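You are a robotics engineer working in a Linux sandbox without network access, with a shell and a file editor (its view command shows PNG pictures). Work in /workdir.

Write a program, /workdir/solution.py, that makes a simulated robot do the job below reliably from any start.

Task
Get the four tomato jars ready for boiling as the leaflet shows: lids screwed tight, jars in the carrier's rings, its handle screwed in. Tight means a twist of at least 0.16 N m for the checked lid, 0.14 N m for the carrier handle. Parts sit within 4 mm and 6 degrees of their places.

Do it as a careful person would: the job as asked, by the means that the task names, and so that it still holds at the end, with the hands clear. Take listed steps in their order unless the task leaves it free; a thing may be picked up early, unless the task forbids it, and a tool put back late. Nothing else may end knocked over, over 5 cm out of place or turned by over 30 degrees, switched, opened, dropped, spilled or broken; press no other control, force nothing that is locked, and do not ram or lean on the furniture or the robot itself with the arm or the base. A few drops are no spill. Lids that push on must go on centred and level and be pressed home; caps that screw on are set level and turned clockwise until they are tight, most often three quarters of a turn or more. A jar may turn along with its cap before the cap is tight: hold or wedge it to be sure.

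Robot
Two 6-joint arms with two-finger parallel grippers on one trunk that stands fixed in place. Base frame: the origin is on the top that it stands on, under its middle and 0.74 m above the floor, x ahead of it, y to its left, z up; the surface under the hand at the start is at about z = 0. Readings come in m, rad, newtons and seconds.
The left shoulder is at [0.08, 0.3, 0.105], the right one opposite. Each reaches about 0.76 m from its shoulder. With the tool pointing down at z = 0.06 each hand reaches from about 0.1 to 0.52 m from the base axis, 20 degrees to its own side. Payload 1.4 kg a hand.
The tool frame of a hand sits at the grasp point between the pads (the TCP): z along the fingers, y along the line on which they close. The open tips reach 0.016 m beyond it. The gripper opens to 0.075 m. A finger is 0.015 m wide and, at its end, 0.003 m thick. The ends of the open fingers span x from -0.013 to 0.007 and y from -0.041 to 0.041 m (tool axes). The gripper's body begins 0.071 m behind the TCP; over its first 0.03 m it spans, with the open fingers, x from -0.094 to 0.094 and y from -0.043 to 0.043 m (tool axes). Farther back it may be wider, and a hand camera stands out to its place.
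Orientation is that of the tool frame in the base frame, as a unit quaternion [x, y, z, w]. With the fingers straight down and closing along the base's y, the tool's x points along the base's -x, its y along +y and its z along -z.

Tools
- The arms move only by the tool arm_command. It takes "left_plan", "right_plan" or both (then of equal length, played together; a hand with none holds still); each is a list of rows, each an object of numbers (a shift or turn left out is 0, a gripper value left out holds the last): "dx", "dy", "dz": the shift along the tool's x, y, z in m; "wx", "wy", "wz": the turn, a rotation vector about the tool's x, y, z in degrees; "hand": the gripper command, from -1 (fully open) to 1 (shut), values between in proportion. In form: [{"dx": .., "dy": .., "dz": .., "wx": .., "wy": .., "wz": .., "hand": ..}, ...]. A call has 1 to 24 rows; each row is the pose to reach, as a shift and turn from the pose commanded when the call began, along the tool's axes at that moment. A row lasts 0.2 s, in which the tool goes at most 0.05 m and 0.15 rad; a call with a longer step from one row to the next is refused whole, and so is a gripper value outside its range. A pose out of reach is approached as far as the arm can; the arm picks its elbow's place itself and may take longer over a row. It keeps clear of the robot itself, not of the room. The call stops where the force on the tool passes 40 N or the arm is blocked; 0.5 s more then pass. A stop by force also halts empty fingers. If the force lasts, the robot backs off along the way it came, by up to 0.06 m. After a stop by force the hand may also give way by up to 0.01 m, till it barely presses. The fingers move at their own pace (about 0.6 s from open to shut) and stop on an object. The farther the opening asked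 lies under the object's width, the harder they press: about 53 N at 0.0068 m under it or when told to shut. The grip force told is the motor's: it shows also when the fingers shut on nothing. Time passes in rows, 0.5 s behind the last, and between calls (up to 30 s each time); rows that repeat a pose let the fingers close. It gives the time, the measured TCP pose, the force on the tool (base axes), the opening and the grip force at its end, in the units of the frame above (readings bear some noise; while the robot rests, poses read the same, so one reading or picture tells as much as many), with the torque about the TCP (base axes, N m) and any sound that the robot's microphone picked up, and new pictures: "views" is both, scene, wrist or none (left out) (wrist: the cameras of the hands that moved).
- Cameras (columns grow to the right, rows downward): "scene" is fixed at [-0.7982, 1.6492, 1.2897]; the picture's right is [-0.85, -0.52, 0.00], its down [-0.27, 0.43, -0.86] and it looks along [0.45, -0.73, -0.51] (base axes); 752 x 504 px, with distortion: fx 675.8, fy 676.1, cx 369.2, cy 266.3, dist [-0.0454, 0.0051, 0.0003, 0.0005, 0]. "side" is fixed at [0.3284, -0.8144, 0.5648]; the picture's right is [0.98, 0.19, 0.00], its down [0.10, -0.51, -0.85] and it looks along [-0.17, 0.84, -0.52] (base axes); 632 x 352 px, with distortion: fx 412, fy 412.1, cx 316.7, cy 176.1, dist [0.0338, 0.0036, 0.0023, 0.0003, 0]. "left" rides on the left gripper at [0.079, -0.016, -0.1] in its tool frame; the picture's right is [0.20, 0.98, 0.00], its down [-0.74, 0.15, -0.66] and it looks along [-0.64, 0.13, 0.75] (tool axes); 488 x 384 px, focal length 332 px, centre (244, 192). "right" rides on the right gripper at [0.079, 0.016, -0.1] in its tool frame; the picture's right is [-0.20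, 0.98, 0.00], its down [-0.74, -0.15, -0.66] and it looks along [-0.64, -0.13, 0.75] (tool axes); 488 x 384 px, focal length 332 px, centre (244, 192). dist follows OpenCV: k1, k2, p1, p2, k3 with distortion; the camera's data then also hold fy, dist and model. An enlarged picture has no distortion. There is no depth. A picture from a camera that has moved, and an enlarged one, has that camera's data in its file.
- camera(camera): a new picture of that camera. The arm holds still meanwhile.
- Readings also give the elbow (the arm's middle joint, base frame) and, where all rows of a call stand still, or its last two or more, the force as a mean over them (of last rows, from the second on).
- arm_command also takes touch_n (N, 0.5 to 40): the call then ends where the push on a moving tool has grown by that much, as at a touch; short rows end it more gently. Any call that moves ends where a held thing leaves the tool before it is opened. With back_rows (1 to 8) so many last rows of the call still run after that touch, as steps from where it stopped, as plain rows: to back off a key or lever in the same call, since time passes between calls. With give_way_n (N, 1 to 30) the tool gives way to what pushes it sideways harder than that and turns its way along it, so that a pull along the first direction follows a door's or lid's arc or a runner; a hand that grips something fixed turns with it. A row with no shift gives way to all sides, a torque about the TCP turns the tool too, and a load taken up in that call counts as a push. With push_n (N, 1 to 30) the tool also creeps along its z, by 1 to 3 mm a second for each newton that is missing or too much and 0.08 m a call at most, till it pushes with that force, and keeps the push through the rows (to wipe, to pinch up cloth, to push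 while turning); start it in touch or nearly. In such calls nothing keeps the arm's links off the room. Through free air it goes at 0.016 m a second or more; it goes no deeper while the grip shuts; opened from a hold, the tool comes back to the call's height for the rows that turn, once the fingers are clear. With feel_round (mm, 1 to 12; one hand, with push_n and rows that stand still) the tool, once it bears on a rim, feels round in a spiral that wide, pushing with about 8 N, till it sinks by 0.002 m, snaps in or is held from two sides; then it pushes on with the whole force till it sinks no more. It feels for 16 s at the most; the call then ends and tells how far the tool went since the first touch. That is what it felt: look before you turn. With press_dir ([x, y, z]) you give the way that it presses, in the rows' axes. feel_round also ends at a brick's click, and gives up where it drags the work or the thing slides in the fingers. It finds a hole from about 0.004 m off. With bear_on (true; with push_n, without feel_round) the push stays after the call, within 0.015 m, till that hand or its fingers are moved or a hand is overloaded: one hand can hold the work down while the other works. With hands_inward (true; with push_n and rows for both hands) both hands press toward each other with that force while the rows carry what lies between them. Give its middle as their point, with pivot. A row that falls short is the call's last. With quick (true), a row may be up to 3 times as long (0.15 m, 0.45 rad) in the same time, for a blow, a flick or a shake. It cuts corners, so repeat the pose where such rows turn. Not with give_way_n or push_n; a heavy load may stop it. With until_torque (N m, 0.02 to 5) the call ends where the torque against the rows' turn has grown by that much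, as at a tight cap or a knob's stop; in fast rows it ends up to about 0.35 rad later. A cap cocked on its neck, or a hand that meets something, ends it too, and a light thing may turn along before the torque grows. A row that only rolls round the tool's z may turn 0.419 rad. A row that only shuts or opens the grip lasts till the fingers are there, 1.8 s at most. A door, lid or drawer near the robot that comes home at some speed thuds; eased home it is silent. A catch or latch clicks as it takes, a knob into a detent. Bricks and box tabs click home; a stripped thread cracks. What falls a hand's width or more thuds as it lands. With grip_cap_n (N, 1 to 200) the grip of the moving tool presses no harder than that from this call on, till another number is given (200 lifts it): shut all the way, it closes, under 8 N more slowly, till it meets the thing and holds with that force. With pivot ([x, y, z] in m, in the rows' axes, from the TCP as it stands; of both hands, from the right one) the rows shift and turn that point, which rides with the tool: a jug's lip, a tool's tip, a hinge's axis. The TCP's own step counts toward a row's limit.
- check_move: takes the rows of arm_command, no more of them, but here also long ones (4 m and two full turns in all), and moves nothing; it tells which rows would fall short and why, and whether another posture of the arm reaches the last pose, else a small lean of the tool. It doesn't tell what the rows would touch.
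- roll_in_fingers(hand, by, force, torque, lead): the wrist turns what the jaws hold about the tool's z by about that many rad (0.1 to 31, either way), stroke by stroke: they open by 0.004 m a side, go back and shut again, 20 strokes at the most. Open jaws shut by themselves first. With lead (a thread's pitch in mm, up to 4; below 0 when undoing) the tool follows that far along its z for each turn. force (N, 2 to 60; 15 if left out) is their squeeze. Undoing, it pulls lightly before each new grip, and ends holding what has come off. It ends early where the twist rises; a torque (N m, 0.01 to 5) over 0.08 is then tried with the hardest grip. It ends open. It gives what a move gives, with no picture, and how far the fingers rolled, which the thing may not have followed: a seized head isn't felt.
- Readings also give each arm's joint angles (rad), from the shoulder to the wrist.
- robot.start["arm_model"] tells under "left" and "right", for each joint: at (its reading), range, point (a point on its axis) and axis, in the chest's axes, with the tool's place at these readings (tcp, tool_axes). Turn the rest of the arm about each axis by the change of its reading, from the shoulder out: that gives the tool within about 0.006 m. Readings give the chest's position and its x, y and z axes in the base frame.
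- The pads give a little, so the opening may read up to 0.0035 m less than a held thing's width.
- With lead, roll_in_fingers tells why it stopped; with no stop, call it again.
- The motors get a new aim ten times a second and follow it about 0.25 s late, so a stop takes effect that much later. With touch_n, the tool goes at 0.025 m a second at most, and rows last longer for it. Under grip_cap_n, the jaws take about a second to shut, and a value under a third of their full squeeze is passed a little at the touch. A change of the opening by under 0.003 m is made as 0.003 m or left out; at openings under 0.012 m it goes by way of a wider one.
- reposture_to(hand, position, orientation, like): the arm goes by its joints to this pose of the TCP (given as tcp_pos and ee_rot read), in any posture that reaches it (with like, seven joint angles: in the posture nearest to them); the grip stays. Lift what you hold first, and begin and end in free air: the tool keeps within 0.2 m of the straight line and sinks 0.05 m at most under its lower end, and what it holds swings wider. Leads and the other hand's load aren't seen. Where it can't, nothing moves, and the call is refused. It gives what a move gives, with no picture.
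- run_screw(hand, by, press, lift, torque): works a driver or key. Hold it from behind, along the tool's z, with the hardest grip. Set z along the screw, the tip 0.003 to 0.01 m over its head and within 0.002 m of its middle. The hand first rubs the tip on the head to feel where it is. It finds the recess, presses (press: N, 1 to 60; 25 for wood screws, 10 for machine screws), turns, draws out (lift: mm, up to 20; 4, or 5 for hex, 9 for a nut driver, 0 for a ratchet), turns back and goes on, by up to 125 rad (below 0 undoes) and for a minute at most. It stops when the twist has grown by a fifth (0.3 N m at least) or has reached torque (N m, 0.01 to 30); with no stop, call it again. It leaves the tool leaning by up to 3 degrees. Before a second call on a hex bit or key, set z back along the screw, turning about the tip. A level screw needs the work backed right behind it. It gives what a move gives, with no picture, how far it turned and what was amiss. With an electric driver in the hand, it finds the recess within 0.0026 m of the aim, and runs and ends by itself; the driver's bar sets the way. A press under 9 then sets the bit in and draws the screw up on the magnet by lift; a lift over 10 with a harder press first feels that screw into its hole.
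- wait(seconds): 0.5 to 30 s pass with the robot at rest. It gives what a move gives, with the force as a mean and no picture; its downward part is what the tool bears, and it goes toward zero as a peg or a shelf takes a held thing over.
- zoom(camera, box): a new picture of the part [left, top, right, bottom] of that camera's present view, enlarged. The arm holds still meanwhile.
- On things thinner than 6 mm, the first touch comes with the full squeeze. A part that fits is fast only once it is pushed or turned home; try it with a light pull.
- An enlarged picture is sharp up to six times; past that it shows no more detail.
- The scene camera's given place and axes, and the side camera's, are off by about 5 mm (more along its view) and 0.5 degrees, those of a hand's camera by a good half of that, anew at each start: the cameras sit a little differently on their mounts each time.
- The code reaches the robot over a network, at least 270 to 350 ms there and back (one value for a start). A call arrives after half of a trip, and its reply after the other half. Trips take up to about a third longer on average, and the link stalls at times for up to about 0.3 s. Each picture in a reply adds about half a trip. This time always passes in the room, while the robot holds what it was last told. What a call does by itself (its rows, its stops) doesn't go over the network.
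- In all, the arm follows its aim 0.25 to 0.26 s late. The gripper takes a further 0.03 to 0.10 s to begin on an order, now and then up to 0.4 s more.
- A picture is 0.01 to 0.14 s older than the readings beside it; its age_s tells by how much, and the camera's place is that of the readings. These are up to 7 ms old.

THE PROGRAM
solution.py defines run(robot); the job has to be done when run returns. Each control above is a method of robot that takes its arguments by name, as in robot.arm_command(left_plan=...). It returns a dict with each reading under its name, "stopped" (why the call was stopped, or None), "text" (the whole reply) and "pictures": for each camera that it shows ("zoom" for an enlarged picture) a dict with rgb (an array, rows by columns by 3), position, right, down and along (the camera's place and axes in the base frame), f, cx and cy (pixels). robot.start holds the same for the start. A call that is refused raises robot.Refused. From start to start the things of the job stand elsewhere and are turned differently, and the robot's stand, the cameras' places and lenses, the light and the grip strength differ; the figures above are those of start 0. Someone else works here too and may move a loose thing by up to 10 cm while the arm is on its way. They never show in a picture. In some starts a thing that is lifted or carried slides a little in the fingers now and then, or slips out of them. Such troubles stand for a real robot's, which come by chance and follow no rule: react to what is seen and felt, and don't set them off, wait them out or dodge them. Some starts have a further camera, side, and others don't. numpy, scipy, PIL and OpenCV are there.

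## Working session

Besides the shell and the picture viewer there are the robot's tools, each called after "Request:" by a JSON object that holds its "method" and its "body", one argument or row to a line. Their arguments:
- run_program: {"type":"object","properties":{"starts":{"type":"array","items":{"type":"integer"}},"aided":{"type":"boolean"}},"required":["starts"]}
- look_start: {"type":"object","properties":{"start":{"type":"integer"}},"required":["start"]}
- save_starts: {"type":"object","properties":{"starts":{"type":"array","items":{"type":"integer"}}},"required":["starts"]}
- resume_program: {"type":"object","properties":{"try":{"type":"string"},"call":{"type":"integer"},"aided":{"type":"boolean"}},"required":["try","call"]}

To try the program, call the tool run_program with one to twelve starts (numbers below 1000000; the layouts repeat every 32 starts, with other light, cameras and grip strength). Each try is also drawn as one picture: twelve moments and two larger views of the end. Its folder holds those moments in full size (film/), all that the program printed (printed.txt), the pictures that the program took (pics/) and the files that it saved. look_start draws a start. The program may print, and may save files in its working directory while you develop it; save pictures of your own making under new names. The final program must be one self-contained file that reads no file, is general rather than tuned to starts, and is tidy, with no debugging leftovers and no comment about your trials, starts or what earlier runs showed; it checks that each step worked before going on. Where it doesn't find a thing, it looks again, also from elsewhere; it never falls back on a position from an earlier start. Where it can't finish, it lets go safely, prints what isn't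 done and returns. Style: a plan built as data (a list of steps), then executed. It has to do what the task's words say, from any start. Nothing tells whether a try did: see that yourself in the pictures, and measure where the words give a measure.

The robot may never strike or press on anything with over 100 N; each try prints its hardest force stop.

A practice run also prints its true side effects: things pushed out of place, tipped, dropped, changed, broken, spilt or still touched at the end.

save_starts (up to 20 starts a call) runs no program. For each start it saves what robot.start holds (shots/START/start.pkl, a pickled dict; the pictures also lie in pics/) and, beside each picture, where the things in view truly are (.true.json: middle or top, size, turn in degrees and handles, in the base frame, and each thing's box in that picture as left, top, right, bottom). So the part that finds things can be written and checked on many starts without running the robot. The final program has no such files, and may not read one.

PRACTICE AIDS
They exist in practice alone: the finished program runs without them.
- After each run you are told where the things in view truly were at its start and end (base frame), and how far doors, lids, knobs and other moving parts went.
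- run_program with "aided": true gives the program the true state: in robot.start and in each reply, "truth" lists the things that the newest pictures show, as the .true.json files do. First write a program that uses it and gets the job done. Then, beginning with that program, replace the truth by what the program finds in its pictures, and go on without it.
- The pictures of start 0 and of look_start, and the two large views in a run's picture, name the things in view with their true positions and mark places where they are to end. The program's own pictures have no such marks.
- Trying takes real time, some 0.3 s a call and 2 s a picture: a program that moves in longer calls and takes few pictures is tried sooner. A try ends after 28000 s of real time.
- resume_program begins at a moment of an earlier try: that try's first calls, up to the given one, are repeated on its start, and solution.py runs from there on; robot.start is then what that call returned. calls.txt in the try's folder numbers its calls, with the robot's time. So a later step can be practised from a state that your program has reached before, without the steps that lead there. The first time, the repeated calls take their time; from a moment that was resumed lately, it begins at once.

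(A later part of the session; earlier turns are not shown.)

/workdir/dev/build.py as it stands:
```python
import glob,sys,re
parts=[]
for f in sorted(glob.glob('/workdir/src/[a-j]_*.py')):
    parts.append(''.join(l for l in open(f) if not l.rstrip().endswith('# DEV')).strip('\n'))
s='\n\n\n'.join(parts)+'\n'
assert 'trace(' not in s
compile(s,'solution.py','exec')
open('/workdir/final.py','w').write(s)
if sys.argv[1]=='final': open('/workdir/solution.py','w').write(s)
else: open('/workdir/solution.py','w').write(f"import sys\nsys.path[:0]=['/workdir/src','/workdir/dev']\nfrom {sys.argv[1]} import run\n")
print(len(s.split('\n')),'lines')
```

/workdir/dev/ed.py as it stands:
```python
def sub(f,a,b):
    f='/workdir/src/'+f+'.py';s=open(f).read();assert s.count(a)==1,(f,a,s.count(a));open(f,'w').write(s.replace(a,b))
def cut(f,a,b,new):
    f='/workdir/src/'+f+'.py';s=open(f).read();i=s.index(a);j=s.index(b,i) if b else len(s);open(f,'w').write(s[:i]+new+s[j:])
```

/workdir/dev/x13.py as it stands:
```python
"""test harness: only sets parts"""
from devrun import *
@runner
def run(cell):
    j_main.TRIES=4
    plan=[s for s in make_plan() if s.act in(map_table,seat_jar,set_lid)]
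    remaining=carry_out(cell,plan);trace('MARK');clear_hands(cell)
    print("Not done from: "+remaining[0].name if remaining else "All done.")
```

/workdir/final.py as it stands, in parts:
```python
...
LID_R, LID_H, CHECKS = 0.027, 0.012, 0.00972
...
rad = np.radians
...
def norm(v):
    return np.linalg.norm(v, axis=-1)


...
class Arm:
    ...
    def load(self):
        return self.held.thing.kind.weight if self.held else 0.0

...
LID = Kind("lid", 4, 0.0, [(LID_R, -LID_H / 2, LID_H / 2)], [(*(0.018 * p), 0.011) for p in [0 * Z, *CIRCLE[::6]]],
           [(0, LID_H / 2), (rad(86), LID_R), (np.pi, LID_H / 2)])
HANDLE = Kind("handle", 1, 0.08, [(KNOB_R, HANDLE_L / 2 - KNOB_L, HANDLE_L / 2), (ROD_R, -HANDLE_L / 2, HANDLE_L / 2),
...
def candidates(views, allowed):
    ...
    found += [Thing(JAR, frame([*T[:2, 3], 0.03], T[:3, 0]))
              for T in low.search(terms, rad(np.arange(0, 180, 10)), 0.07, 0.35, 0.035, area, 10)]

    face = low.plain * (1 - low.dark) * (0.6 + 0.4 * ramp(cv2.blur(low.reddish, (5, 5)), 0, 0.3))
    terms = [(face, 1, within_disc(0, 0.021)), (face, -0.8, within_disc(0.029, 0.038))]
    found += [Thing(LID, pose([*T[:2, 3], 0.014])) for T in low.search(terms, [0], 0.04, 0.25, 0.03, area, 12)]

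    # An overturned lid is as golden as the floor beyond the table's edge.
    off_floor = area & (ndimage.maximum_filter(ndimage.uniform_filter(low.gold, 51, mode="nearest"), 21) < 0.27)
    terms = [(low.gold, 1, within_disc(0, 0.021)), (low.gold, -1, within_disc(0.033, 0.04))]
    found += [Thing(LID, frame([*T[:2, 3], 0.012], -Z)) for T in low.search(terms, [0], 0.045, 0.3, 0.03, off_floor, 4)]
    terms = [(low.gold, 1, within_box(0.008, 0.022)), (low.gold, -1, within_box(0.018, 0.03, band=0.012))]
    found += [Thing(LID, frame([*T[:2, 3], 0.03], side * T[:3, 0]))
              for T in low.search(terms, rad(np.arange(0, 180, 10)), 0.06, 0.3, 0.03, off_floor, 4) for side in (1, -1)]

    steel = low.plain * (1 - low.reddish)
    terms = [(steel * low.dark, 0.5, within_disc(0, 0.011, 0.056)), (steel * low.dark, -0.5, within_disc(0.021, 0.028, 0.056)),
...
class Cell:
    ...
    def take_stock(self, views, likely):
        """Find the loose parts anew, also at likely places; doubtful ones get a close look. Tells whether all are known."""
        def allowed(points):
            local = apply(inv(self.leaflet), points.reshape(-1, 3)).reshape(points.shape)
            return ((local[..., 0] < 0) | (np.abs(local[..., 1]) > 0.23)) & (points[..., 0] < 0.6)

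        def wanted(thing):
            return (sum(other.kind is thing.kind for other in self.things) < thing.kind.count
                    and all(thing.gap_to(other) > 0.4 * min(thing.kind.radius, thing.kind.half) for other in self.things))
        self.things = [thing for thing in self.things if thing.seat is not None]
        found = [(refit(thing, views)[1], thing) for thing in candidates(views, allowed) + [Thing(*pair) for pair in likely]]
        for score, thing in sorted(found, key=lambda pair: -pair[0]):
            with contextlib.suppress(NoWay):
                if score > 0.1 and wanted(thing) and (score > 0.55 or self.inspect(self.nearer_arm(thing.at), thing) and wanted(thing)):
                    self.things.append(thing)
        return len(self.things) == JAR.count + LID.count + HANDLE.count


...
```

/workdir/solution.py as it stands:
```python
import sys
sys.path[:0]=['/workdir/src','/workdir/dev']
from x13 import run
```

```bash
cd /workdir/runs && grep -E "plan|TROUBLE|down " 040_start18/notes.txt | cut -c1-170
```

```text
1807.7 c879 v0 TROUBLE set lid 3 on its jar did not find a loose lid
1983.7 c947 v30 plan lid[236   8   5] t175 h115 err[ 1.5 -0.3 -0.9] tt180 ty-99 6.73 right 13 [ 320 -146   37] [499 864  70]
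2028.1 c955 v33 plan lid[235   9   3] t177 h86 err[ 0.6  1.4 -2.8] tt180 ty-99 7.45 right 14 [ 320 -196   37] [173 982  70]
2078.2 c973 v35 down r[ 318.2 -207.6   46.9] F[ 0.  -0.8 -2.4] M-0.04 w52.4 g44 off[0.4 0.9 0.2] 1.2deg True lid[ 321 -195  155] t87 h81 err[  2.9   1.4 116.9] tt82 ty-89
2090.7 c980 v37 plan lid[ 328 -159   13] t93 h65 err[-0.7 -0.4 -3.3] tt180 ty74 inf left 0 None
2090.7 c980 v37 TROUBLE set lid 3 on its jar found no way to bring the lid to its place
2237.2 c1042 v65 plan lid[ 329 -160   15] t178 h-65 err[-0.5 -1.  -1.1] tt180 ty74 7.04 right 13 [320 -96  37] [499 864  70]
2277.5 c1048 v68 plan lid[ 330 -159   14] t179 h-73 err[ 0.8 -0.2 -1.9] tt180 ty74 7.14 right 13 [ 370 -171   37] [-173  982   70]
2313.4 c1059 v70 TROUBLE set lid 3 on its jar the right arm has no room for the lid
2315.6 c1060 v70 TROUBLE put the lid down the right arm has no room for the lid
2336.2 c1071 v71 down r[264.4 -82.7  37.5] F[-1.2 -0.5  3.6] M-0.06 w52.4 g45 off[ 3.3  6.  -2.7] 2.6deg True lid[271 -69 167] t85 h62 err[  1.3  -0.9 131.3] tt85 ty135
2675.6 c1236 v146 plan lid[318  28   9] t170 h101 err[ 1.4 -0.8 -1.8] tt169 ty158 7.01 right 14 [ 295 -171   37] [173 982  70]
2732.3 c1254 v148 down r[ 292.  -183.5   45.4] F[-0.6 -4.5  5.3] M0.07 w50.8 g52 off[-0.7  1.  -0.1] 1.3deg True lid[ 295 -171  154] t86 h80 err[  3.1   0.  117.3] tt83 t
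2743.9 c1260 v150 plan lid[ 298 -168   35] t94 h78 err[ 0.7  1.5 -1.8] tt90 ty-12 4.64 left 8 [295 329  16] [   0    0 1000]
2790.9 c1270 v153 plan lid[ 298 -169   36] t92 h78 err[ 1.3  0.4 -0.9] tt90 ty-12 4.58 left 8 [245 429  16] [   0    0 1000]
2848.9 c1294 v156 down l[247.  428.9  35.3] F[-1.3  1.2  5.9] M0.06 w51.9 g53 off[ 3.4 -2.5 -0.7] 1.8deg True lid[245 429 107] t3 h-95 err[-3.8  2.4 89.8] tt1 ty-158
2857.2 c1300 v158 plan lid[247 426  13] t0 h-129 err[-1.8 -1.5 -2.8] tt0 ty-158 0.99 left 0 None
2895.4 c1319 v161 down l[314.5 186.6 102.8] F[ 1.6 -1.7  6.9] M0.03 w52.5 g46 off[ 1.3  0.8 -0.4] 0.3deg lid[313 185  91] t1 h153 err[ 0.8 -0.3 -0.5] tt1 ty21 -0.03
2929.8 c1338 v169 plan lid[596 622  46] t61 h83 err[284.  438.2 -44.9] tt0 ty21 inf left 0 None
2929.8 c1338 v169 TROUBLE set lid 4 on its jar found no way to bring the lid to its place
3048.0 c1402 v198 plan lid[287 -32  13] t162 h-88 err[ 0.1 -0.5 -1. ] tt161 ty-136 6.39 right 13 [ 320 -171   37] [173 982  70]
3092.8 c1420 v200 down r[ 316.9 -188.    40.3] F[-2.3 -2.4  8.3] M-0.03 w50.8 g52 off[ 0.3  2.  -2.3] 1.1deg True lid[ 320 -168  165] t86 h83 err[  2.4   4.7 129.4] tt85 
3101.7 c1426 v202 plan lid[ 329 -140   13] t93 h84 err[ 0.6  0.4 -3. ] tt180 ty1 inf left 0 None
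3101.7 c1426 v202 TROUBLE set lid 4 on its jar found no way to bring the lid to its place
3221.1 c1490 v231 plan lid[ 328 -141   15] t177 h-70 err[ 0.1 -1.2 -1.1] tt180 ty1 7.19 right 14 [ 245 -196   37] [-499  864   70]
3274.1 c1509 v233 down r[ 249.7 -206.2   45.5] F[-3.2 -2.4  7. ] M-0.34 w51.7 g52 off[-2.1  1.5 -0.5] 1.0deg True lid[ 246 -196   77] t86 h120 err[ 5.5 -1.2 40. ] tt86 ty
3286.8 c1516 v235 plan lid[ 235 -196   36] t93 h119 err[-1.3  1.2 -1.4] tt90 ty-151 4.62 left 8 [295 329  16] [   0    0 1000]
3334.0 c1527 v238 plan lid[ 235 -196   36] t93 h119 err[-1.2  1.4 -1.3] tt90 ty-151 4.59 left 8 [320 379  16] [   0    0 1000]
3389.8 c1548 v240 down l[318.4 381.1  35.3] F[-0.7  2.7  6.5] M-0.04 w51.5 g53 off[ 2.7 -2.2 -3.8] 2.0deg True lid[320 380 146] t4 h-94 err[ -1.8   3.3 130. ] tt0 ty55
3398.1 c1554 v242 plan lid[323 376  14] t1 h67 err[ 0.6 -0.5 -2.4] tt0 ty55 0.97 left 0 None
3428.3 c1572 v245 down l[232.1 167.6 107.1] F[-0.8  0.6  4.5] M-0.02 w52.4 g44 off[-0.1 -0.1  5.1] 0.4deg lid[234 166  96] t1 h151 err[ 1.1 -0.8 -1. ] tt1 ty-51 0.92
3442.8 c1581 v246 down l[234.3 167.1 101.1] F[-0.9 -0.1  6.6] M-0.03 w52.4 g44 off[-0.  -0.  -0.8] 0.3deg lid[236 165  90] t0 h119 err[-0.2 -1.6 -0.6] tt0 ty-51 -0.09
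```

```bash
cd /workdir/runs && grep -E "found|inspect" 040_start18/notes.txt | cut -c1-150 | grep -E "\[ ?[56][0-9][0-9] " | head; grep -c . 040_start18/notes.txt; awk '$1>2336 && $1<2680' 040_start18/notes.txt | cut -c1-150 | head -70
```

```text
2640.2 c1226 v141 inspect lid[593 622  45] t68 h90 err[264.3 516.  -46.4] tt0 ty-55 2 1 0.12
2641.9 c1228 v142 inspect lid[586 618  49] t65 h85 err[256.8 511.6 -42.3] tt0 ty-55 3 3 0.33
2641.9 c1228 v142 found lid[586 618  49] t65 h85 err[256.8 511.6 -42.3] tt0 ty-55 0.37
2923.3 c1334 v167 inspect lid[593 621  49] t62 h83 err[281.3 437.3 -42.2] tt0 ty21 2 1 0.21
2926.3 c1336 v168 inspect lid[596 622  47] t62 h83 err[283.5 438.1 -44.2] tt0 ty21 3 1 0.15
2929.8 c1338 v169 inspect lid[596 622  46] t61 h83 err[284.  438.2 -44.9] tt0 ty21 4 2 0.24
172
2336.2 c1071 v71 down r[264.4 -82.7  37.5] F[-1.2 -0.5  3.6] M-0.06 w52.4 g45 off[ 3.3  6.  -2.7] 2.6deg True lid[271 -69 167] t85 h62 err[  1.3  -0.9
2425.3 c1121 v93 carrier [-3.7 -2.7  3. ]
2425.3 c1121 v93 found lid[317  28   9] t167 h108 err[-0.1 -1.1 -1.9] tt169 ty158 0.89
2436.3 c1125 v95 inspect handle[ 439 -224   21] t94 h-7 err[-0.1 -1.1  2. ] tt93 ty65 2 2 0.55
2436.3 c1125 v95 found handle[ 439 -224   21] t94 h-7 err[-0.1 -1.1  2. ] tt93 ty65 0.47
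2527.0 c1173 v117 found lid[318  28   8] t168 h107 err[ 0.5 -0.9 -2.8] tt169 ty158 0.9
2537.8 c1177 v119 inspect handle[ 439 -225   21] t93 h-7 err[-0.2 -1.6  2. ] tt93 ty65 2 2 0.57
2537.8 c1177 v119 found handle[ 439 -225   21] t93 h-7 err[-0.2 -1.6  2. ] tt93 ty65 0.32
2625.9 c1221 v139 found lid[317  28   9] t170 h104 err[ 0.5 -1.3 -2.1] tt169 ty158 0.9
2625.9 c1221 v139 found handle[ 438 -223   19] t94 h-7 err[-1.1 -0.4 -0.4] tt93 ty65 0.6
2640.2 c1226 v141 inspect lid[593 622  45] t68 h90 err[264.3 516.  -46.4] tt0 ty-55 2 1 0.12
2641.9 c1228 v142 inspect lid[586 618  49] t65 h85 err[256.8 511.6 -42.3] tt0 ty-55 3 3 0.33
2641.9 c1228 v142 found lid[586 618  49] t65 h85 err[256.8 511.6 -42.3] tt0 ty-55 0.37
2641.9 c1228 v142 STEP set lid 3 on its jar
2665.6 c1232 v144 inspect jar[312 184  54] t0 h125 err[-1.5 -0.2  3.9] tt0 ty-15 2 2 0.65
2665.6 c1232 v144 again jar[312 184  54] t0 h125 err[-1.5 -0.2  3.9] tt0 ty-15
2675.6 c1236 v146 inspect lid[318  28   9] t170 h101 err[ 1.4 -0.8 -1.8] tt169 ty158 2 2 0.78
2675.6 c1236 v146 plan lid[318  28   9] t170 h101 err[ 1.4 -0.8 -1.8] tt169 ty158 7.01 right 14 [ 295 -171   37] [173 982  70]
```

```bash
cd /workdir/dev && python3 - <<'E'
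from ed import *
sub('f_find',"(rad(86), LID_R)","(rad(89), LID_R)")
sub('f_find','''off_floor = area & (ndimage.maximum_filter(ndimage.uniform_filter(low.gold, 51, mode="nearest"), 21) < 0.27)''',
'''floor = ndimage.maximum_filter(ndimage.uniform_filter(low.gold, 51, mode="nearest"), 21)
    off_floor = area & (floor < 0.3) & (norm(low.points) < 0.72)''')
sub('g_cell',"for score, thing in sorted(found, key=lambda pair: -pair[0]):","for score, thing in sorted(found, key=lambda pair: (pair[1].kind is LID and not pair[1].upright, -pair[0])):")
E
python3 build.py final; cp ../solution.py final_043.txt; awk '{ if (length($0)>140) print FILENAME": "FNR": "length($0) }' ../solution.py
```

```text
2332 lines
../solution.py: 1320: 143
../solution.py: 1528: 143
../solution.py: 2161: 143
```

Request:
{"method": "run_program", "body": {
  "starts": [64,68,69,70,73,74,76,78,85,91,92,94]
}}

```text
start 64: the program ran to its end; ended at 1894 s after 935 calls; force stops 0; side effects: none; picture: runs/043_start64/film.png
truly, at the start (base frame, m): jar carrier middle [0.359, -0.011, 0.016], turned 177.0 degrees; tomato jar middle [0.298, 0.337, 0.051], turned -133.0 degrees; tomato jar middle [0.238, 0.196, 0.051], turned 99.0 degrees; tomato jar middle [0.414, 0.372, 0.051], turned 43.0 degrees; tomato jar middle [0.446, 0.115, 0.027], turned 2.0 degrees; checked lid middle [0.252, -0.179, 0.016], turned -90.0 degrees; checked lid middle [0.15, -0.223, 0.006], turned 98.0 degrees; checked lid middle [0.382, -0.17, 0.016], turned -123.0 degrees; checked lid middle [0.305, -0.278, 0.016], turned 177.0 degrees; carrier handle middle [0.459, -0.258, 0.02], turned -143.0 degrees; jar board middle [0.331, 0.28, 0.005], turned -86.0 degrees; lid board middle [0.337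, -0.229, 0.011], turned -90.0 degrees; trivet base middle [0.575, 0.367, 0.011], turned -90.0 degrees; preserves leaflet middle [0.595, 0.027, 0.133], turned -90.0 degrees
truly, at the end (base frame, m): jar carrier middle [0.362, -0.011, 0.016], turned 177.0 degrees; tomato jar middle [0.32, -0.047, 0.05], turned -97.0 degrees; tomato jar middle [0.405, 0.028, 0.05], turned 53.0 degrees; tomato jar middle [0.324, 0.033, 0.05], turned -55.0 degrees; tomato jar middle [0.4, -0.053, 0.05], turned 34.0 degrees; checked lid middle [0.405, 0.028, 0.087], turned -18.0 degrees; checked lid middle [0.324, 0.033, 0.087], turned -36.0 degrees; checked lid middle [0.4, -0.053, 0.087], turned -39.0 degrees; checked lid middle [0.32, -0.047, 0.087], turned 53.0 degrees; carrier handle middle [0.362, -0.011, 0.078], turned 170.0 degrees; jar board middle [0.331, 0.28, 0.005], turned -86.0 degrees; lid board middle [0.337, -0.229, 0.011], turned -90.0 degrees
All done.

start 68: the program ran to its end; ended at 2108 s after 1045 calls; force stops 0; side effects: none; picture: runs/043_start68/film.png
truly, at the start (base frame, m): jar carrier middle [0.312, 0.121, 0.016], turned -104.0 degrees; tomato jar middle [0.313, 0.539, 0.027], turned 0.0 degrees; tomato jar middle [0.217, 0.339, 0.051], turned -147.0 degrees; tomato jar middle [0.311, 0.339, 0.051], turned 139.0 degrees; tomato jar middle [0.418, 0.333, 0.051], turned 46.0 degrees; checked lid middle [0.361, -0.068, 0.016], turned -172.0 degrees; checked lid middle [0.201, -0.223, 0.012], turned -94.0 degrees; checked lid middle [0.446, -0.075, 0.016], turned 74.0 degrees; checked lid middle [0.393, -0.218, 0.016], turned 130.0 degrees; carrier handle middle [0.46, -0.173, 0.024], turned 96.0 degrees; jar board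 middle [0.323, 0.369, 0.005], turned -93.0 degrees; lid board middle [0.335, -0.123, 0.011], turned -90.0 degrees; preserves leaflet middle [0.595, 0.127, 0.133], turned -90.0 degrees; trivet base middle [0.575, 0.467, 0.011], turned -90.0 degrees
truly, at the end (base frame, m): jar carrier middle [0.316, 0.12, 0.016], turned -104.0 degrees; tomato jar middle [0.286, 0.17, 0.05], turned 31.0 degrees; tomato jar middle [0.267, 0.092, 0.05], turned 11.0 degrees; tomato jar middle [0.344, 0.071, 0.05], turned -126.0 degrees; tomato jar middle [0.364, 0.149, 0.05], turned -3.0 degrees; checked lid middle [0.344, 0.071, 0.087], turned -106.0 degrees; checked lid middle [0.286, 0.17, 0.087], turned 24.0 degrees; checked lid middle [0.364, 0.149, 0.087], turned -164.0 degrees; checked lid middle [0.267, 0.092, 0.087], turned -130.0 degrees; carrier handle middle [0.316, 0.12, 0.078], turned -145.0 degrees; jar board middle [0.323, 0.369, 0.005], turned -93.0 degrees; lid board middle [0.335, -0.123, 0.011], turned -90.0 degrees
All done.

start 69: the program ran to its end; ended at 1977 s after 963 calls; force stops 0; side effects: none; picture: runs/043_start69/film.png
truly, at the start (base frame, m): jar carrier middle [0.35, 0.117, 0.016], turned -69.0 degrees; tomato jar middle [0.215, 0.48, 0.051], turned 96.0 degrees; tomato jar middle [0.236, 0.305, 0.051], turned -85.0 degrees; tomato jar middle [0.343, 0.442, 0.051], turned 93.0 degrees; tomato jar middle [0.345, 0.362, 0.051], turned 75.0 degrees; checked lid middle [0.244, -0.075, 0.016], turned -92.0 degrees; checked lid middle [0.272, -0.216, 0.016], turned -100.0 degrees; checked lid middle [0.362, -0.089, 0.016], turned 59.0 degrees; checked lid middle [0.433, -0.228, 0.014], turned -59.0 degrees;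 carrier handle middle [0.449, -0.125, 0.02], turned -40.0 degrees; jar board middle [0.337, 0.39, 0.005], turned -86.0 degrees; lid board middle [0.327, -0.128, 0.011], turned -92.0 degrees; preserves leaflet middle [0.595, 0.127, 0.133], turned -90.0 degrees; trivet base middle [0.575, 0.467, 0.011], turned -90.0 degrees
truly, at the end (base frame, m): jar carrier middle [0.352, 0.115, 0.016], turned -70.0 degrees; tomato jar middle [0.302, 0.14, 0.05], turned -84.0 degrees; tomato jar middle [0.404, 0.092, 0.05], turned -44.0 degrees; tomato jar middle [0.378, 0.168, 0.05], turned -121.0 degrees; tomato jar middle [0.329, 0.063, 0.05], turned 5.0 degrees; checked lid middle [0.329, 0.063, 0.087], turned -139.0 degrees; checked lid middle [0.378, 0.168, 0.087], turned -111.0 degrees; checked lid middle [0.404, 0.092, 0.087], turned 160.0 degrees; checked lid middle [0.302, 0.14, 0.087], turned -178.0 degrees; carrier handle middle [0.352, 0.115, 0.078], turned 59.0 degrees; jar board middle [0.337, 0.39, 0.005], turned -86.0 degrees; lid board middle [0.327, -0.128, 0.011], turned -92.0 degrees
Trying to set the handle on its stud: the handle slipped out of the fingers.
All done.

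start 70: the program ran to its end; ended at 2177 s after 1018 calls; force stops 0; side effects: none; picture: runs/043_start70/film.png
truly, at the start (base frame, m): jar carrier middle [0.295, 0.016, 0.016], turned 179.0 degrees; tomato jar middle [0.425, 0.338, 0.051], turned -32.0 degrees; tomato jar middle [0.336, 0.135, 0.029], turned -164.0 degrees; tomato jar middle [0.146, 0.295, 0.028], turned -94.0 degrees; tomato jar middle [0.306, 0.285, 0.051], turned -90.0 degrees; checked lid middle [0.214, -0.149, 0.016], turned -121.0 degrees; checked lid middle [0.223, -0.24, 0.016], turned 63.0 degrees; checked lid middle [0.44, -0.133, 0.016], turned 158.0 degrees; checked lid middle [0.447, -0.304, 0.015], turned -14.0 degrees; carrier handle middle [0.357, -0.254, 0.024], turned -40.0 degrees; jar board middle [0.344, 0.278, 0.005], turned -89.0 degrees; lid board middle [0.336, -0.212, 0.011], turned -94.0 degrees; trivet base middle [0.575, 0.367, 0.011], turned -90.0 degrees; preserves leaflet middle [0.595, 0.043, 0.133], turned -90.0 degrees
truly, at the end (base frame, m): jar carrier middle [0.298, 0.015, 0.016], turned 179.0 degrees; tomato jar middle [0.34, 0.055, 0.05], turned -107.0 degrees; tomato jar middle [0.337, -0.025, 0.05], turned -78.0 degrees; tomato jar middle [0.26, 0.057, 0.05], turned -159.0 degrees; tomato jar middle [0.257, -0.025, 0.05], turned 29.0 degrees; checked lid middle [0.337, -0.025, 0.087], turned -11.0 degrees; checked lid middle [0.34, 0.055, 0.087], turned 122.0 degrees; checked lid middle [0.257, -0.025, 0.087], turned -112.0 degrees; checked lid middle [0.26, 0.057, 0.087], turned 158.0 degrees; carrier handle middle [0.298, 0.015, 0.078], turned 161.0 degrees; jar board middle [0.344, 0.278, 0.005], turned -89.0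 degrees; lid board middle [0.336, -0.212, 0.011], turned -94.0 degrees
All done.

start 73: the program ran to its end; ended at 1847 s after 860 calls; force stops 0; side effects: none; picture: runs/043_start73/film.png
truly, at the start (base frame, m): jar carrier middle [0.319, 0.065, 0.016], turned 178.0 degrees; tomato jar middle [0.262, 0.296, 0.051], turned -149.0 degrees; tomato jar middle [0.174, 0.245, 0.051], turned -51.0 degrees; tomato jar middle [0.355, 0.476, 0.027], turned -175.0 degrees; tomato jar middle [0.378, 0.221, 0.051], turned -144.0 degrees; checked lid middle [0.173, -0.099, 0.016], turned 42.0 degrees; checked lid middle [0.068, -0.149, 0.006], turned 87.0 degrees; checked lid middle [0.27, -0.122, 0.016], turned 68.0 degrees; checked lid middle [0.254, -0.278, 0.016], turned -129.0 degrees; carrier handle middle [0.421, -0.263, 0.019], turned 1.0 degrees; jar board middle [0.26, 0.3, 0.005], turned -85.0 degrees; lid board middle [0.293, -0.183, 0.011], turned -95.0 degrees; trivet base middle [0.525, 0.417, 0.011], turned -90.0 degrees; preserves leaflet middle [0.552, 0.068, 0.133], turned -90.0 degrees; oak stave middle [0.29, 0.4, -0.212], turned -90.0 degrees; oak stave middle [0.29, 0.464, -0.212], turned -90.0 degrees
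truly, at the end (base frame, m): jar carrier middle [0.32, 0.064, 0.016], turned 178.0 degrees; tomato jar middle [0.28, 0.025, 0.05], turned 24.0 degrees; tomato jar middle [0.361, 0.104, 0.05], turned -20.0 degrees; tomato jar middle [0.283, 0.107, 0.05], turned 168.0 degrees; tomato jar middle [0.36, 0.022, 0.05], turned 160.0 degrees; checked lid middle [0.361, 0.104, 0.087], turned 91.0 degrees; checked lid middle [0.28, 0.025, 0.087], turned -95.0 degrees; checked lid middle [0.36, 0.022, 0.087], turned 143.0 degrees; checked lid middle [0.283, 0.107, 0.087], turned -39.0 degrees; carrier handle middle [0.32, 0.064, 0.078], turned -174.0 degrees; jar board middle [0.26, 0.3, 0.005], turned -85.0 degrees; lid board middle [0.293, -0.183, 0.011], turned -95.0 degrees; trivet base middle [0.525, 0.417, 0.011], turned -90.0 degrees
All done.

start 74: the program ran to its end; ended at 2105 s after 983 calls; force stops 0; side effects: none; picture: runs/043_start74/film.png
truly, at the start (base frame, m): jar carrier middle [0.372, 0.013, 0.016], turned 13.0 degrees; tomato jar middle [0.308, 0.333, 0.051], turned -65.0 degrees; tomato jar middle [0.211, 0.237, 0.051], turned -174.0 degrees; tomato jar middle [0.412, 0.419, 0.027], turned -179.0 degrees; tomato jar middle [0.36, 0.203, 0.051], turned -92.0 degrees; checked lid middle [0.205, -0.115, 0.012], turned -94.0 degrees; checked lid middle [0.222, -0.327, 0.013], turned 59.0 degrees; checked lid middle [0.43, -0.166, 0.016], turned 150.0 degrees; checked lid middle [0.327, -0.231, 0.016], turned 143.0 degrees; carrier handle middle [0.438, -0.27, 0.02], turned -100.0 degrees; jar board middle [0.301, 0.255, 0.005], turned -92.0 degrees; lid board middle [0.335, -0.223, 0.011], turned -90.0 degrees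; trivet base middle [0.575, 0.367, 0.011], turned -90.0 degrees; preserves leaflet middle [0.599, 0.025, 0.133], turned -90.0 degrees
truly, at the end (base frame, m): jar carrier middle [0.375, 0.013, 0.016], turned 13.0 degrees; tomato jar middle [0.407, 0.062, 0.05], turned 31.0 degrees; tomato jar middle [0.344, -0.034, 0.05], turned 170.0 degrees; tomato jar middle [0.329, 0.044, 0.05], turned -126.0 degrees; tomato jar middle [0.424, -0.018, 0.05], turned 178.0 degrees; checked lid middle [0.344, -0.034, 0.087], turned -106.0 degrees; checked lid middle [0.407, 0.062, 0.087], turned -85.0 degrees; checked lid middle [0.424, -0.018, 0.087], turned 173.0 degrees; checked lid middle [0.329, 0.044, 0.087], turned -1.0 degrees; carrier handle middle [0.375, 0.013, 0.078], turned -174.0 degrees; jar board middle [0.301, 0.255, 0.005], turned -92.0 degrees; lid board middle [0.335, -0.223, 0.011], turned -90.0 degrees
All done.

start 76: the program ran to its end; ended at 2212 s after 1061 calls; force stops 0; side effects: none; picture: runs/043_start76/film.png
truly, at the start (base frame, m): jar carrier middle [0.35, 0.136, 0.016], turned 7.0 degrees; tomato jar middle [0.302, 0.547, 0.027], turned 175.0 degrees; tomato jar middle [0.259, 0.307, 0.051], turned -163.0 degrees; tomato jar middle [0.419, 0.454, 0.051], turned 34.0 degrees; tomato jar middle [0.413, 0.297, 0.051], turned -76.0 degrees; checked lid middle [0.25, -0.073, 0.016], turned -90.0 degrees; checked lid middle [0.108, -0.128, 0.006], turned 15.0 degrees; checked lid middle [0.344, -0.058, 0.016], turned 62.0 degrees; checked lid middle [0.364, -0.225, 0.016], turned -79.0 degrees; carrier handle middle [0.448, -0.159, 0.02], turned -20.0 degrees; jar board middle [0.335, 0.377, 0.005], turned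 -90.0 degrees; lid board middle [0.335, -0.123, 0.011], turned -90.0 degrees; preserves leaflet middle [0.593, 0.132, 0.133], turned -90.0 degrees; trivet base middle [0.575, 0.467, 0.011], turned -90.0 degrees
truly, at the end (base frame, m): jar carrier middle [0.35, 0.136, 0.016], turned 7.0 degrees; tomato jar middle [0.305, 0.172, 0.05], turned -35.0 degrees; tomato jar middle [0.387, 0.181, 0.05], turned -90.0 degrees; tomato jar middle [0.316, 0.089, 0.05], turned -63.0 degrees; tomato jar middle [0.396, 0.101, 0.05], turned -125.0 degrees; checked lid middle [0.387, 0.181, 0.087], turned -126.0 degrees; checked lid middle [0.316, 0.089, 0.087], turned -99.0 degrees; checked lid middle [0.396, 0.101, 0.087], turned 120.0 degrees; checked lid middle [0.305, 0.172, 0.087], turned -34.0 degrees; carrier handle middle [0.35, 0.136, 0.078], turned -90.0 degrees; jar board middle [0.335, 0.377, 0.005], turned -90.0 degrees; lid board middle [0.335, -0.123, 0.011], turned -90.0 degrees
Trying to stand jar 3 in its ring: the jar slipped out of the fingers.
Trying to stand jar 4 in its ring: the jar slipped out of the fingers.
All done.

start 78: the program ran to its end; ended at 1908 s after 910 calls; force stops 0; side effects: none; picture: runs/043_start78/film.png
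truly, at the start (base frame, m): jar carrier middle [0.335, 0.026, 0.016], turned -90.0 degrees; tomato jar middle [0.255, 0.371, 0.051], turned 6.0 degrees; tomato jar middle [0.26, 0.255, 0.051], turned 37.0 degrees; tomato jar middle [0.388, 0.234, 0.051], turned 113.0 degrees; tomato jar middle [0.252, 0.137, 0.028], turned 152.0 degrees; checked lid middle [0.454, -0.325, 0.014], turned 104.0 degrees; checked lid middle [0.264, -0.225, 0.016], turned 173.0 degrees; checked lid middle [0.418, -0.127, 0.016], turned 25.0 degrees; checked lid middle [0.354, -0.221, 0.016], turned 130.0 degrees; carrier handle middle [0.374, -0.325, 0.02], turned -76.0 degrees; jar board middle [0.327, 0.281, 0.005], turned -90.0 degrees; lid board middle [0.348, -0.224, 0.011], turned -88.0 degrees; trivet base middle [0.575, 0.367, 0.011], turned -90.0 degrees; preserves leaflet middle [0.595, 0.027, 0.133], turned -90.0 degrees
truly, at the end (base frame, m): jar carrier middle [0.337, 0.026, 0.016], turned -92.0 degrees; tomato jar middle [0.299, 0.068, 0.05], turned -53.0 degrees; tomato jar middle [0.379, 0.067, 0.05], turned 86.0 degrees; tomato jar middle [0.297, -0.014, 0.05], turned -180.0 degrees; tomato jar middle [0.378, -0.015, 0.05], turned -130.0 degrees; checked lid middle [0.299, 0.068, 0.087], turned 172.0 degrees; checked lid middle [0.379, 0.067, 0.087], turned -41.0 degrees; checked lid middle [0.378, -0.015, 0.087], turned -158.0 degrees; checked lid middle [0.297, -0.014, 0.087], turned 81.0 degrees; carrier handle middle [0.337, 0.026, 0.078], turned -144.0 degrees; jar board middle [0.327, 0.281, 0.005], turned -90.0 degrees; lid board middle [0.348, -0.224, 0.011], turned -88.0 degrees
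All done.

start 85: the program ran to its end; ended at 1933 s after 883 calls; force stops 0; side effects: none; picture: runs/043_start85/film.png
truly, at the start (base frame, m): jar carrier middle [0.319, 0.051, 0.016], turned -93.0 degrees; tomato jar middle [0.209, 0.285, 0.051], turned -50.0 degrees; tomato jar middle [0.126, 0.139, 0.028], turned -107.0 degrees; tomato jar middle [0.434, 0.307, 0.051], turned 91.0 degrees; tomato jar middle [0.359, 0.25, 0.051], turned 79.0 degrees; checked lid middle [0.335, -0.223, 0.016], turned -172.0 degrees; checked lid middle [0.206, -0.325, 0.013], turned 110.0 degrees; checked lid middle [0.302, -0.135, 0.016], turned 80.0 degrees; checked lid middle [0.457, -0.285, 0.013], turned -152.0 degrees; carrier handle middle [0.377, -0.119, 0.019], turned 145.0 degrees; jar board middle [0.334, 0.277, 0.005], turned -88.0 degrees; lid board middle [0.317, -0.22, 0.011], turned -90.0 degrees; trivet base middle [0.575, 0.367, 0.011], turned -90.0 degrees; preserves leaflet middle [0.594, 0.039, 0.133], turned -90.0 degrees
truly, at the end (base frame, m): jar carrier middle [0.322, 0.052, 0.016], turned -93.0 degrees; tomato jar middle [0.365, 0.091, 0.05], turned -11.0 degrees; tomato jar middle [0.285, 0.093, 0.05], turned 23.0 degrees; tomato jar middle [0.281, 0.012, 0.05], turned 43.0 degrees; tomato jar middle [0.361, 0.01, 0.05], turned -64.0 degrees; checked lid middle [0.365, 0.091, 0.087], turned -134.0 degrees; checked lid middle [0.285, 0.093, 0.087], turned 40.0 degrees; checked lid middle [0.361, 0.01, 0.087], turned 155.0 degrees; checked lid middle [0.281, 0.012, 0.087], turned -82.0 degrees; carrier handle middle [0.322, 0.052, 0.078], turned 175.0 degrees; jar board middle [0.334, 0.277, 0.005], turned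 -88.0 degrees; lid board middle [0.317, -0.22, 0.011], turned -90.0 degrees
All done.

start 91: the program ran to its end; ended at 2323 s after 1100 calls; force stops 0; side effects: none; picture: runs/043_start91/film.png
truly, at the start (base frame, m): jar carrier middle [0.239, 0.116, 0.016], turned 176.0 degrees; tomato jar middle [0.264, 0.544, 0.027], turned -177.0 degrees; tomato jar middle [0.207, 0.355, 0.051], turned 180.0 degrees; tomato jar middle [0.423, 0.42, 0.051], turned -86.0 degrees; tomato jar middle [0.385, 0.308, 0.051], turned 90.0 degrees; checked lid middle [0.216, -0.059, 0.016], turned 141.0 degrees; checked lid middle [0.059, -0.108, 0.006], turned 178.0 degrees; checked lid middle [0.352, -0.124, 0.016], turned 140.0 degrees; checked lid middle [0.37, -0.214, 0.016], turned 138.0 degrees; jar board middle [0.335, 0.377, 0.005], turned -90.0 degrees; lid board middle [0.335, -0.123, 0.011], turned -90.0 degrees; preserves leaflet middle [0.593, 0.152, 0.133], turned -90.0 degrees; trivet base middle [0.575, 0.467, 0.011], turned -90.0 degrees
truly, at the end (base frame, m): jar carrier middle [0.241, 0.117, 0.016], turned 175.0 degrees; tomato jar middle [0.204, 0.162, 0.05], turned 52.0 degrees; tomato jar middle [0.279, 0.073, 0.05], turned -33.0 degrees; tomato jar middle [0.199, 0.079, 0.05], turned -155.0 degrees; tomato jar middle [0.286, 0.154, 0.05], turned -129.0 degrees; checked lid middle [0.279, 0.073, 0.087], turned 10.0 degrees; checked lid middle [0.199, 0.079, 0.087], turned 56.0 degrees; checked lid middle [0.286, 0.154, 0.087], turned -139.0 degrees; checked lid middle [0.204, 0.162, 0.087], turned -68.0 degrees; carrier handle middle [0.241, 0.117, 0.078], turned 101.0 degrees; jar board middle [0.335, 0.377,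 0.005], turned -90.0 degrees; lid board middle [0.335, -0.123, 0.011], turned -90.0 degrees
Trying to set the handle on its stud: the handle slipped out of the fingers.
Trying to set the handle on its stud: the handle slipped out of the fingers.
All done.

start 92: the program ran to its end; ended at 1797 s after 856 calls; force stops 0; side effects: none; picture: runs/043_start92/film.png
truly, at the start (base frame, m): jar carrier middle [0.298, 0.145, 0.016], turned 167.0 degrees; tomato jar middle [0.3, 0.474, 0.051], turned -5.0 degrees; tomato jar middle [0.242, 0.332, 0.051], turned 103.0 degrees; tomato jar middle [0.397, 0.449, 0.051], turned -15.0 degrees; tomato jar middle [0.386, 0.345, 0.051], turned -64.0 degrees; checked lid middle [0.205, -0.017, 0.012], turned -3.0 degrees; checked lid middle [0.164, -0.164, 0.006], turned 128.0 degrees; checked lid middle [0.43, -0.231, 0.014], turned -77.0 degrees; checked lid middle [0.34, -0.014, 0.013], turned 99.0 degrees; carrier handle middle [0.338, -0.14, 0.024], turned 101.0 degrees; jar board middle [0.337, 0.377, 0.005], turned -87.0 degrees; lid board middle [0.335, -0.123, 0.011], turned -90.0 degrees; preserves leaflet middle [0.597, 0.15, 0.133], turned -89.0 degrees; trivet base middle [0.575, 0.467, 0.011], turned -90.0 degrees
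truly, at the end (base frame, m): jar carrier middle [0.299, 0.149, 0.016], turned 167.0 degrees; tomato jar middle [0.269, 0.196, 0.05], turned 123.0 degrees; tomato jar middle [0.33, 0.1, 0.05], turned -82.0 degrees; tomato jar middle [0.251, 0.117, 0.05], turned -103.0 degrees; tomato jar middle [0.347, 0.178, 0.05], turned 82.0 degrees; checked lid middle [0.347, 0.178, 0.087], turned -174.0 degrees; checked lid middle [0.251, 0.117, 0.087], turned -110.0 degrees; checked lid middle [0.269, 0.196, 0.087], turned -47.0 degrees; checked lid middle [0.33, 0.1, 0.087], turned 130.0 degrees; carrier handle middle [0.299, 0.149, 0.078], turned -112.0 degrees; jar board middle [0.337, 0.377, 0.005], turned -87.0 degrees; lid board middle [0.335, -0.123, 0.011], turned -90.0 degrees
All done.

start 94: the program ran to its end; ended at 1954 s after 945 calls; force stops 0; side effects: none; picture: runs/043_start94/film.png
truly, at the start (base frame, m): jar carrier middle [0.335, 0.027, 0.016], turned -90.0 degrees; tomato jar middle [0.218, 0.32, 0.051], turned 49.0 degrees; tomato jar middle [0.205, 0.193, 0.051], turned 64.0 degrees; tomato jar middle [0.364, 0.431, 0.028], turned -3.0 degrees; tomato jar middle [0.382, 0.255, 0.051], turned 134.0 degrees; checked lid middle [0.257, -0.122, 0.014], turned 170.0 degrees; checked lid middle [0.211, -0.226, 0.014], turned -37.0 degrees; checked lid middle [0.351, -0.176, 0.016], turned -48.0 degrees; checked lid middle [0.411, -0.283, 0.016], turned 60.0 degrees; carrier handle middle [0.423, -0.144, 0.02], turned -169.0 degrees; jar board middle [0.314, 0.269, 0.005], turned -93.0 degrees; lid board middle [0.348, -0.226, 0.011], turned -88.0 degrees; trivet base middle [0.575, 0.367, 0.011], turned -90.0 degrees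; preserves leaflet middle [0.595, 0.027, 0.133], turned -90.0 degrees; stave board middle [0.215, 0.317, -0.252], turned -90.0 degrees; hoop board middle [0.215, -0.263, -0.26], turned -90.0 degrees
truly, at the end (base frame, m): jar carrier middle [0.336, 0.028, 0.016], turned -91.0 degrees; tomato jar middle [0.296, -0.013, 0.05], turned -147.0 degrees; tomato jar middle [0.376, -0.014, 0.05], turned 9.0 degrees; tomato jar middle [0.296, 0.07, 0.05], turned -107.0 degrees; tomato jar middle [0.377, 0.069, 0.05], turned 83.0 degrees; checked lid middle [0.376, -0.014, 0.087], turned 80.0 degrees; checked lid middle [0.296, -0.013, 0.087], turned -151.0 degrees; checked lid middle [0.377, 0.069, 0.087], turned 90.0 degrees; checked lid middle [0.296, 0.07, 0.087], turned 174.0 degrees; carrier handle middle [0.336, 0.028, 0.078], turned -144.0 degrees; jar board middle [0.314, 0.269, 0.005], turned -93.0 degrees; lid board middle [0.348, -0.226, 0.011], turned -88.0 degrees
Trying to stand jar 3 in its ring: the jar slipped out of the fingers.
All done.
```

View /workdir/runs/043_start76/film.png

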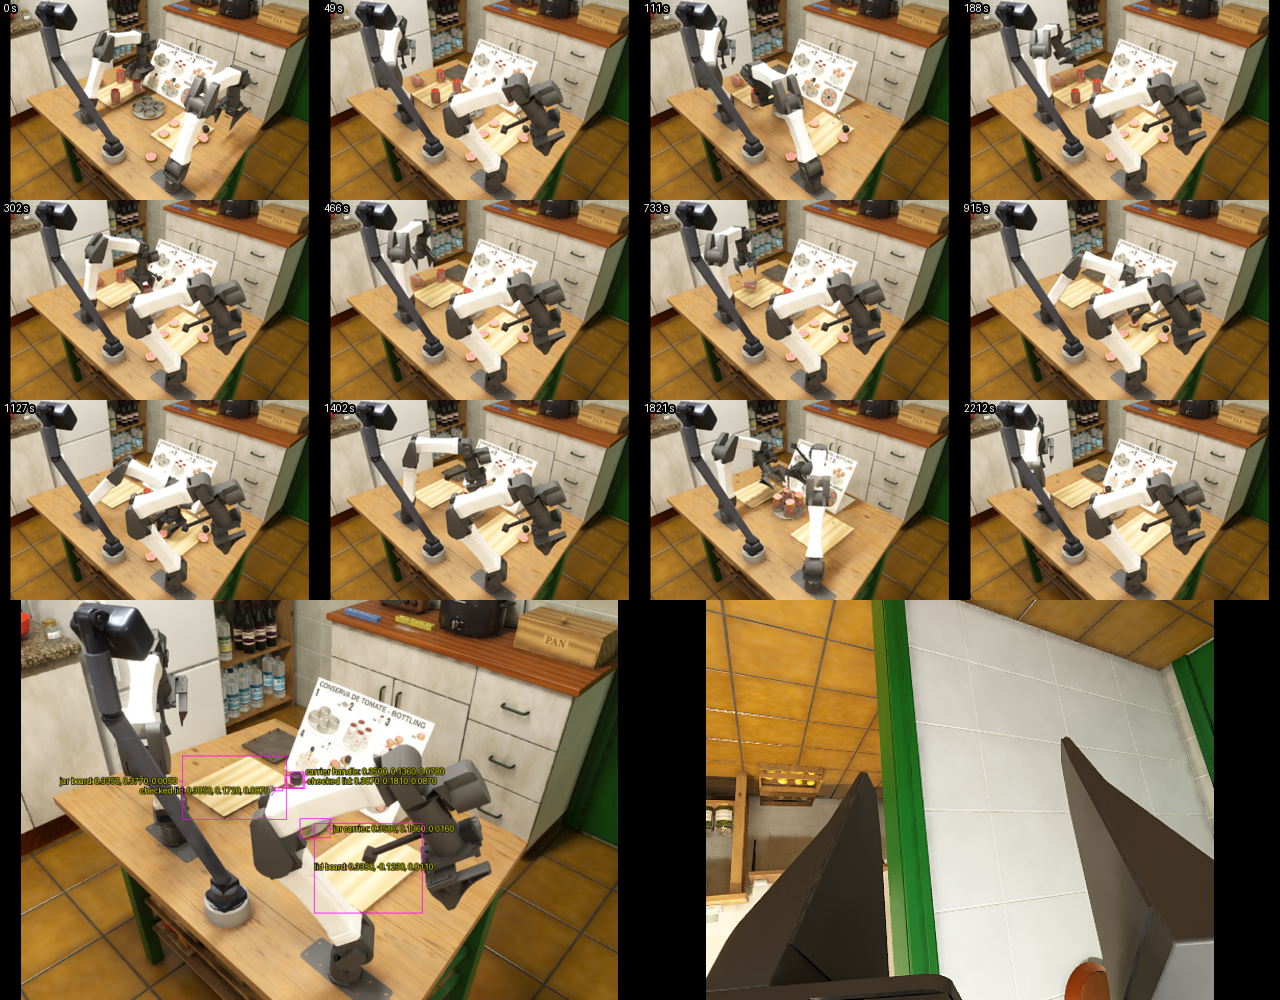

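```bash
cd /workdir && ls v pics start0/pics | head -80; ls runs | head -20; ls runs/001*/ runs/001*/pics | head -60
```

```text
pics:

start0/pics:
000_left.json
000_left.png
000_right.json
000_right.png
000_scene.json
000_scene.png
000_side.json
000_side.png

v:
a.png
b.png
003_start8
004_start22
004_start24
005_start25
006_start25
007_start2
007_start29
007_start3
007_start7
008_start15
008_start22
009_start15
010_start15
011_start15
012_start15
013_start0
013_start16
013_start20
013_start24
013_start27ls: cannot access 'runs/001*/': No such file or directory
ls: cannot access 'runs/001*/pics': No such file or directory
```

```bash
cd /workdir && ls runs/043_start76/film | head -20; ls runs/043_start76/pics | wc -l; python3 - <<'E'
import glob,json,numpy as np,cv2
best=[]
for f in glob.glob('/workdir/runs/043_start*/pics/*.json'):
    try: j=json.load(open(f))
    except: continue
    if 'zoom' in f or 'position' not in j: continue
    p=np.array(j['position']);a=np.array(j['along']);d=np.array([0.59,0.08,0.13])-p
    if np.linalg.norm(d)<0.7: best.append((a@d/np.linalg.norm(d)+0.3*a[0],f))
best.sort(reverse=True);print(best[:4])
if best:
    im=[cv2.resize(cv2.imread(f.replace('.json','.png')),None,fx=1.5,fy=1.5) for _,f in best[:2]]
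    cv2.imwrite('/workdir/v/a.png',np.hstack(im))
E
```

```text
00_0s.png
01_49s.png
02_111s.png
03_188s.png
04_302s.png
05_466s.png
06_733s.png
07_915s.png
08_1127s.png
09_1402s.png
10_1821s.png
11_2212s.png
482
[(np.float64(1.2543973988095516), '/workdir/runs/043_start68/pics/464_left.json'), (np.float64(1.2517436709326815), '/workdir/runs/043_start68/pics/515_left.json'), (np.float64(1.2438447031983546), '/workdir/runs/043_start68/pics/504_left.json'), (np.float64(1.2328922601977377), '/workdir/runs/043_start64/pics/450_right.json')]
```

View /workdir/v/a.png

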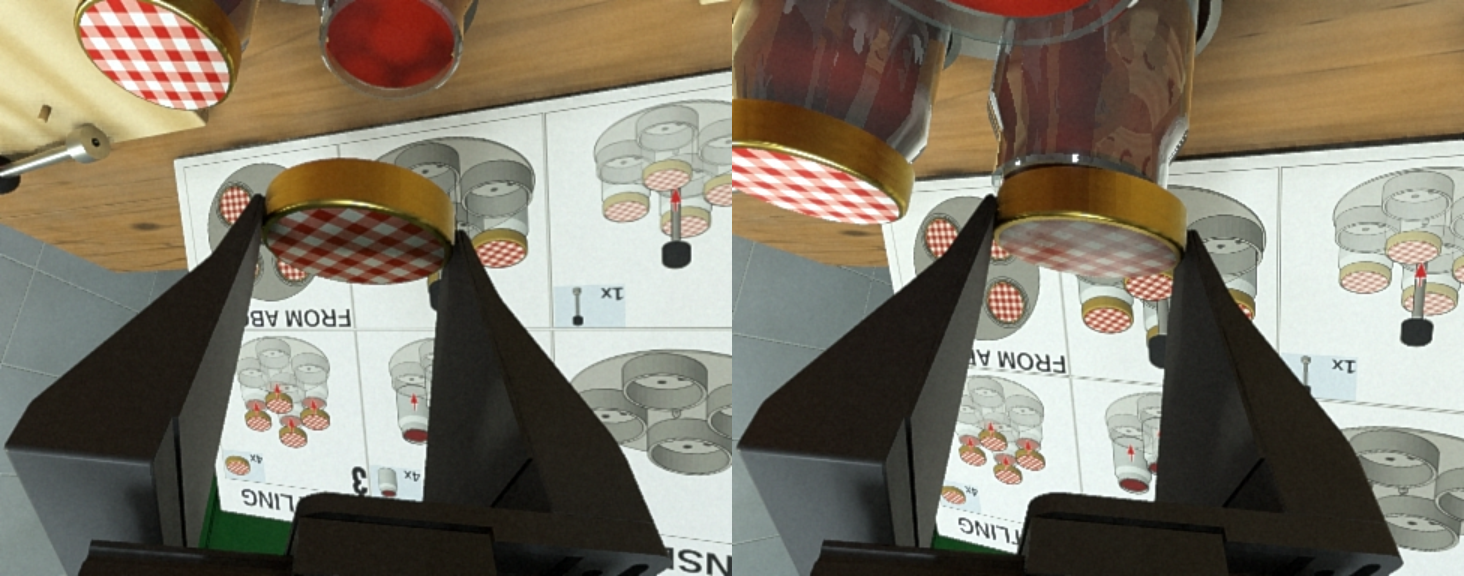

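```bash
cd /workdir && python3 - <<'E'
import cv2
im=cv2.imread('runs/043_start76/film/00_0s.png');print(im.shape)
h,w=im.shape[:2]
cv2.imwrite('v/b.png',cv2.resize(im[int(.17*h):int(.6*h),int(.45*w):int(.75*w)],None,fx=4,fy=4,interpolation=cv2.INTER_CUBIC))
E
```

```text
(400, 640, 3)
```

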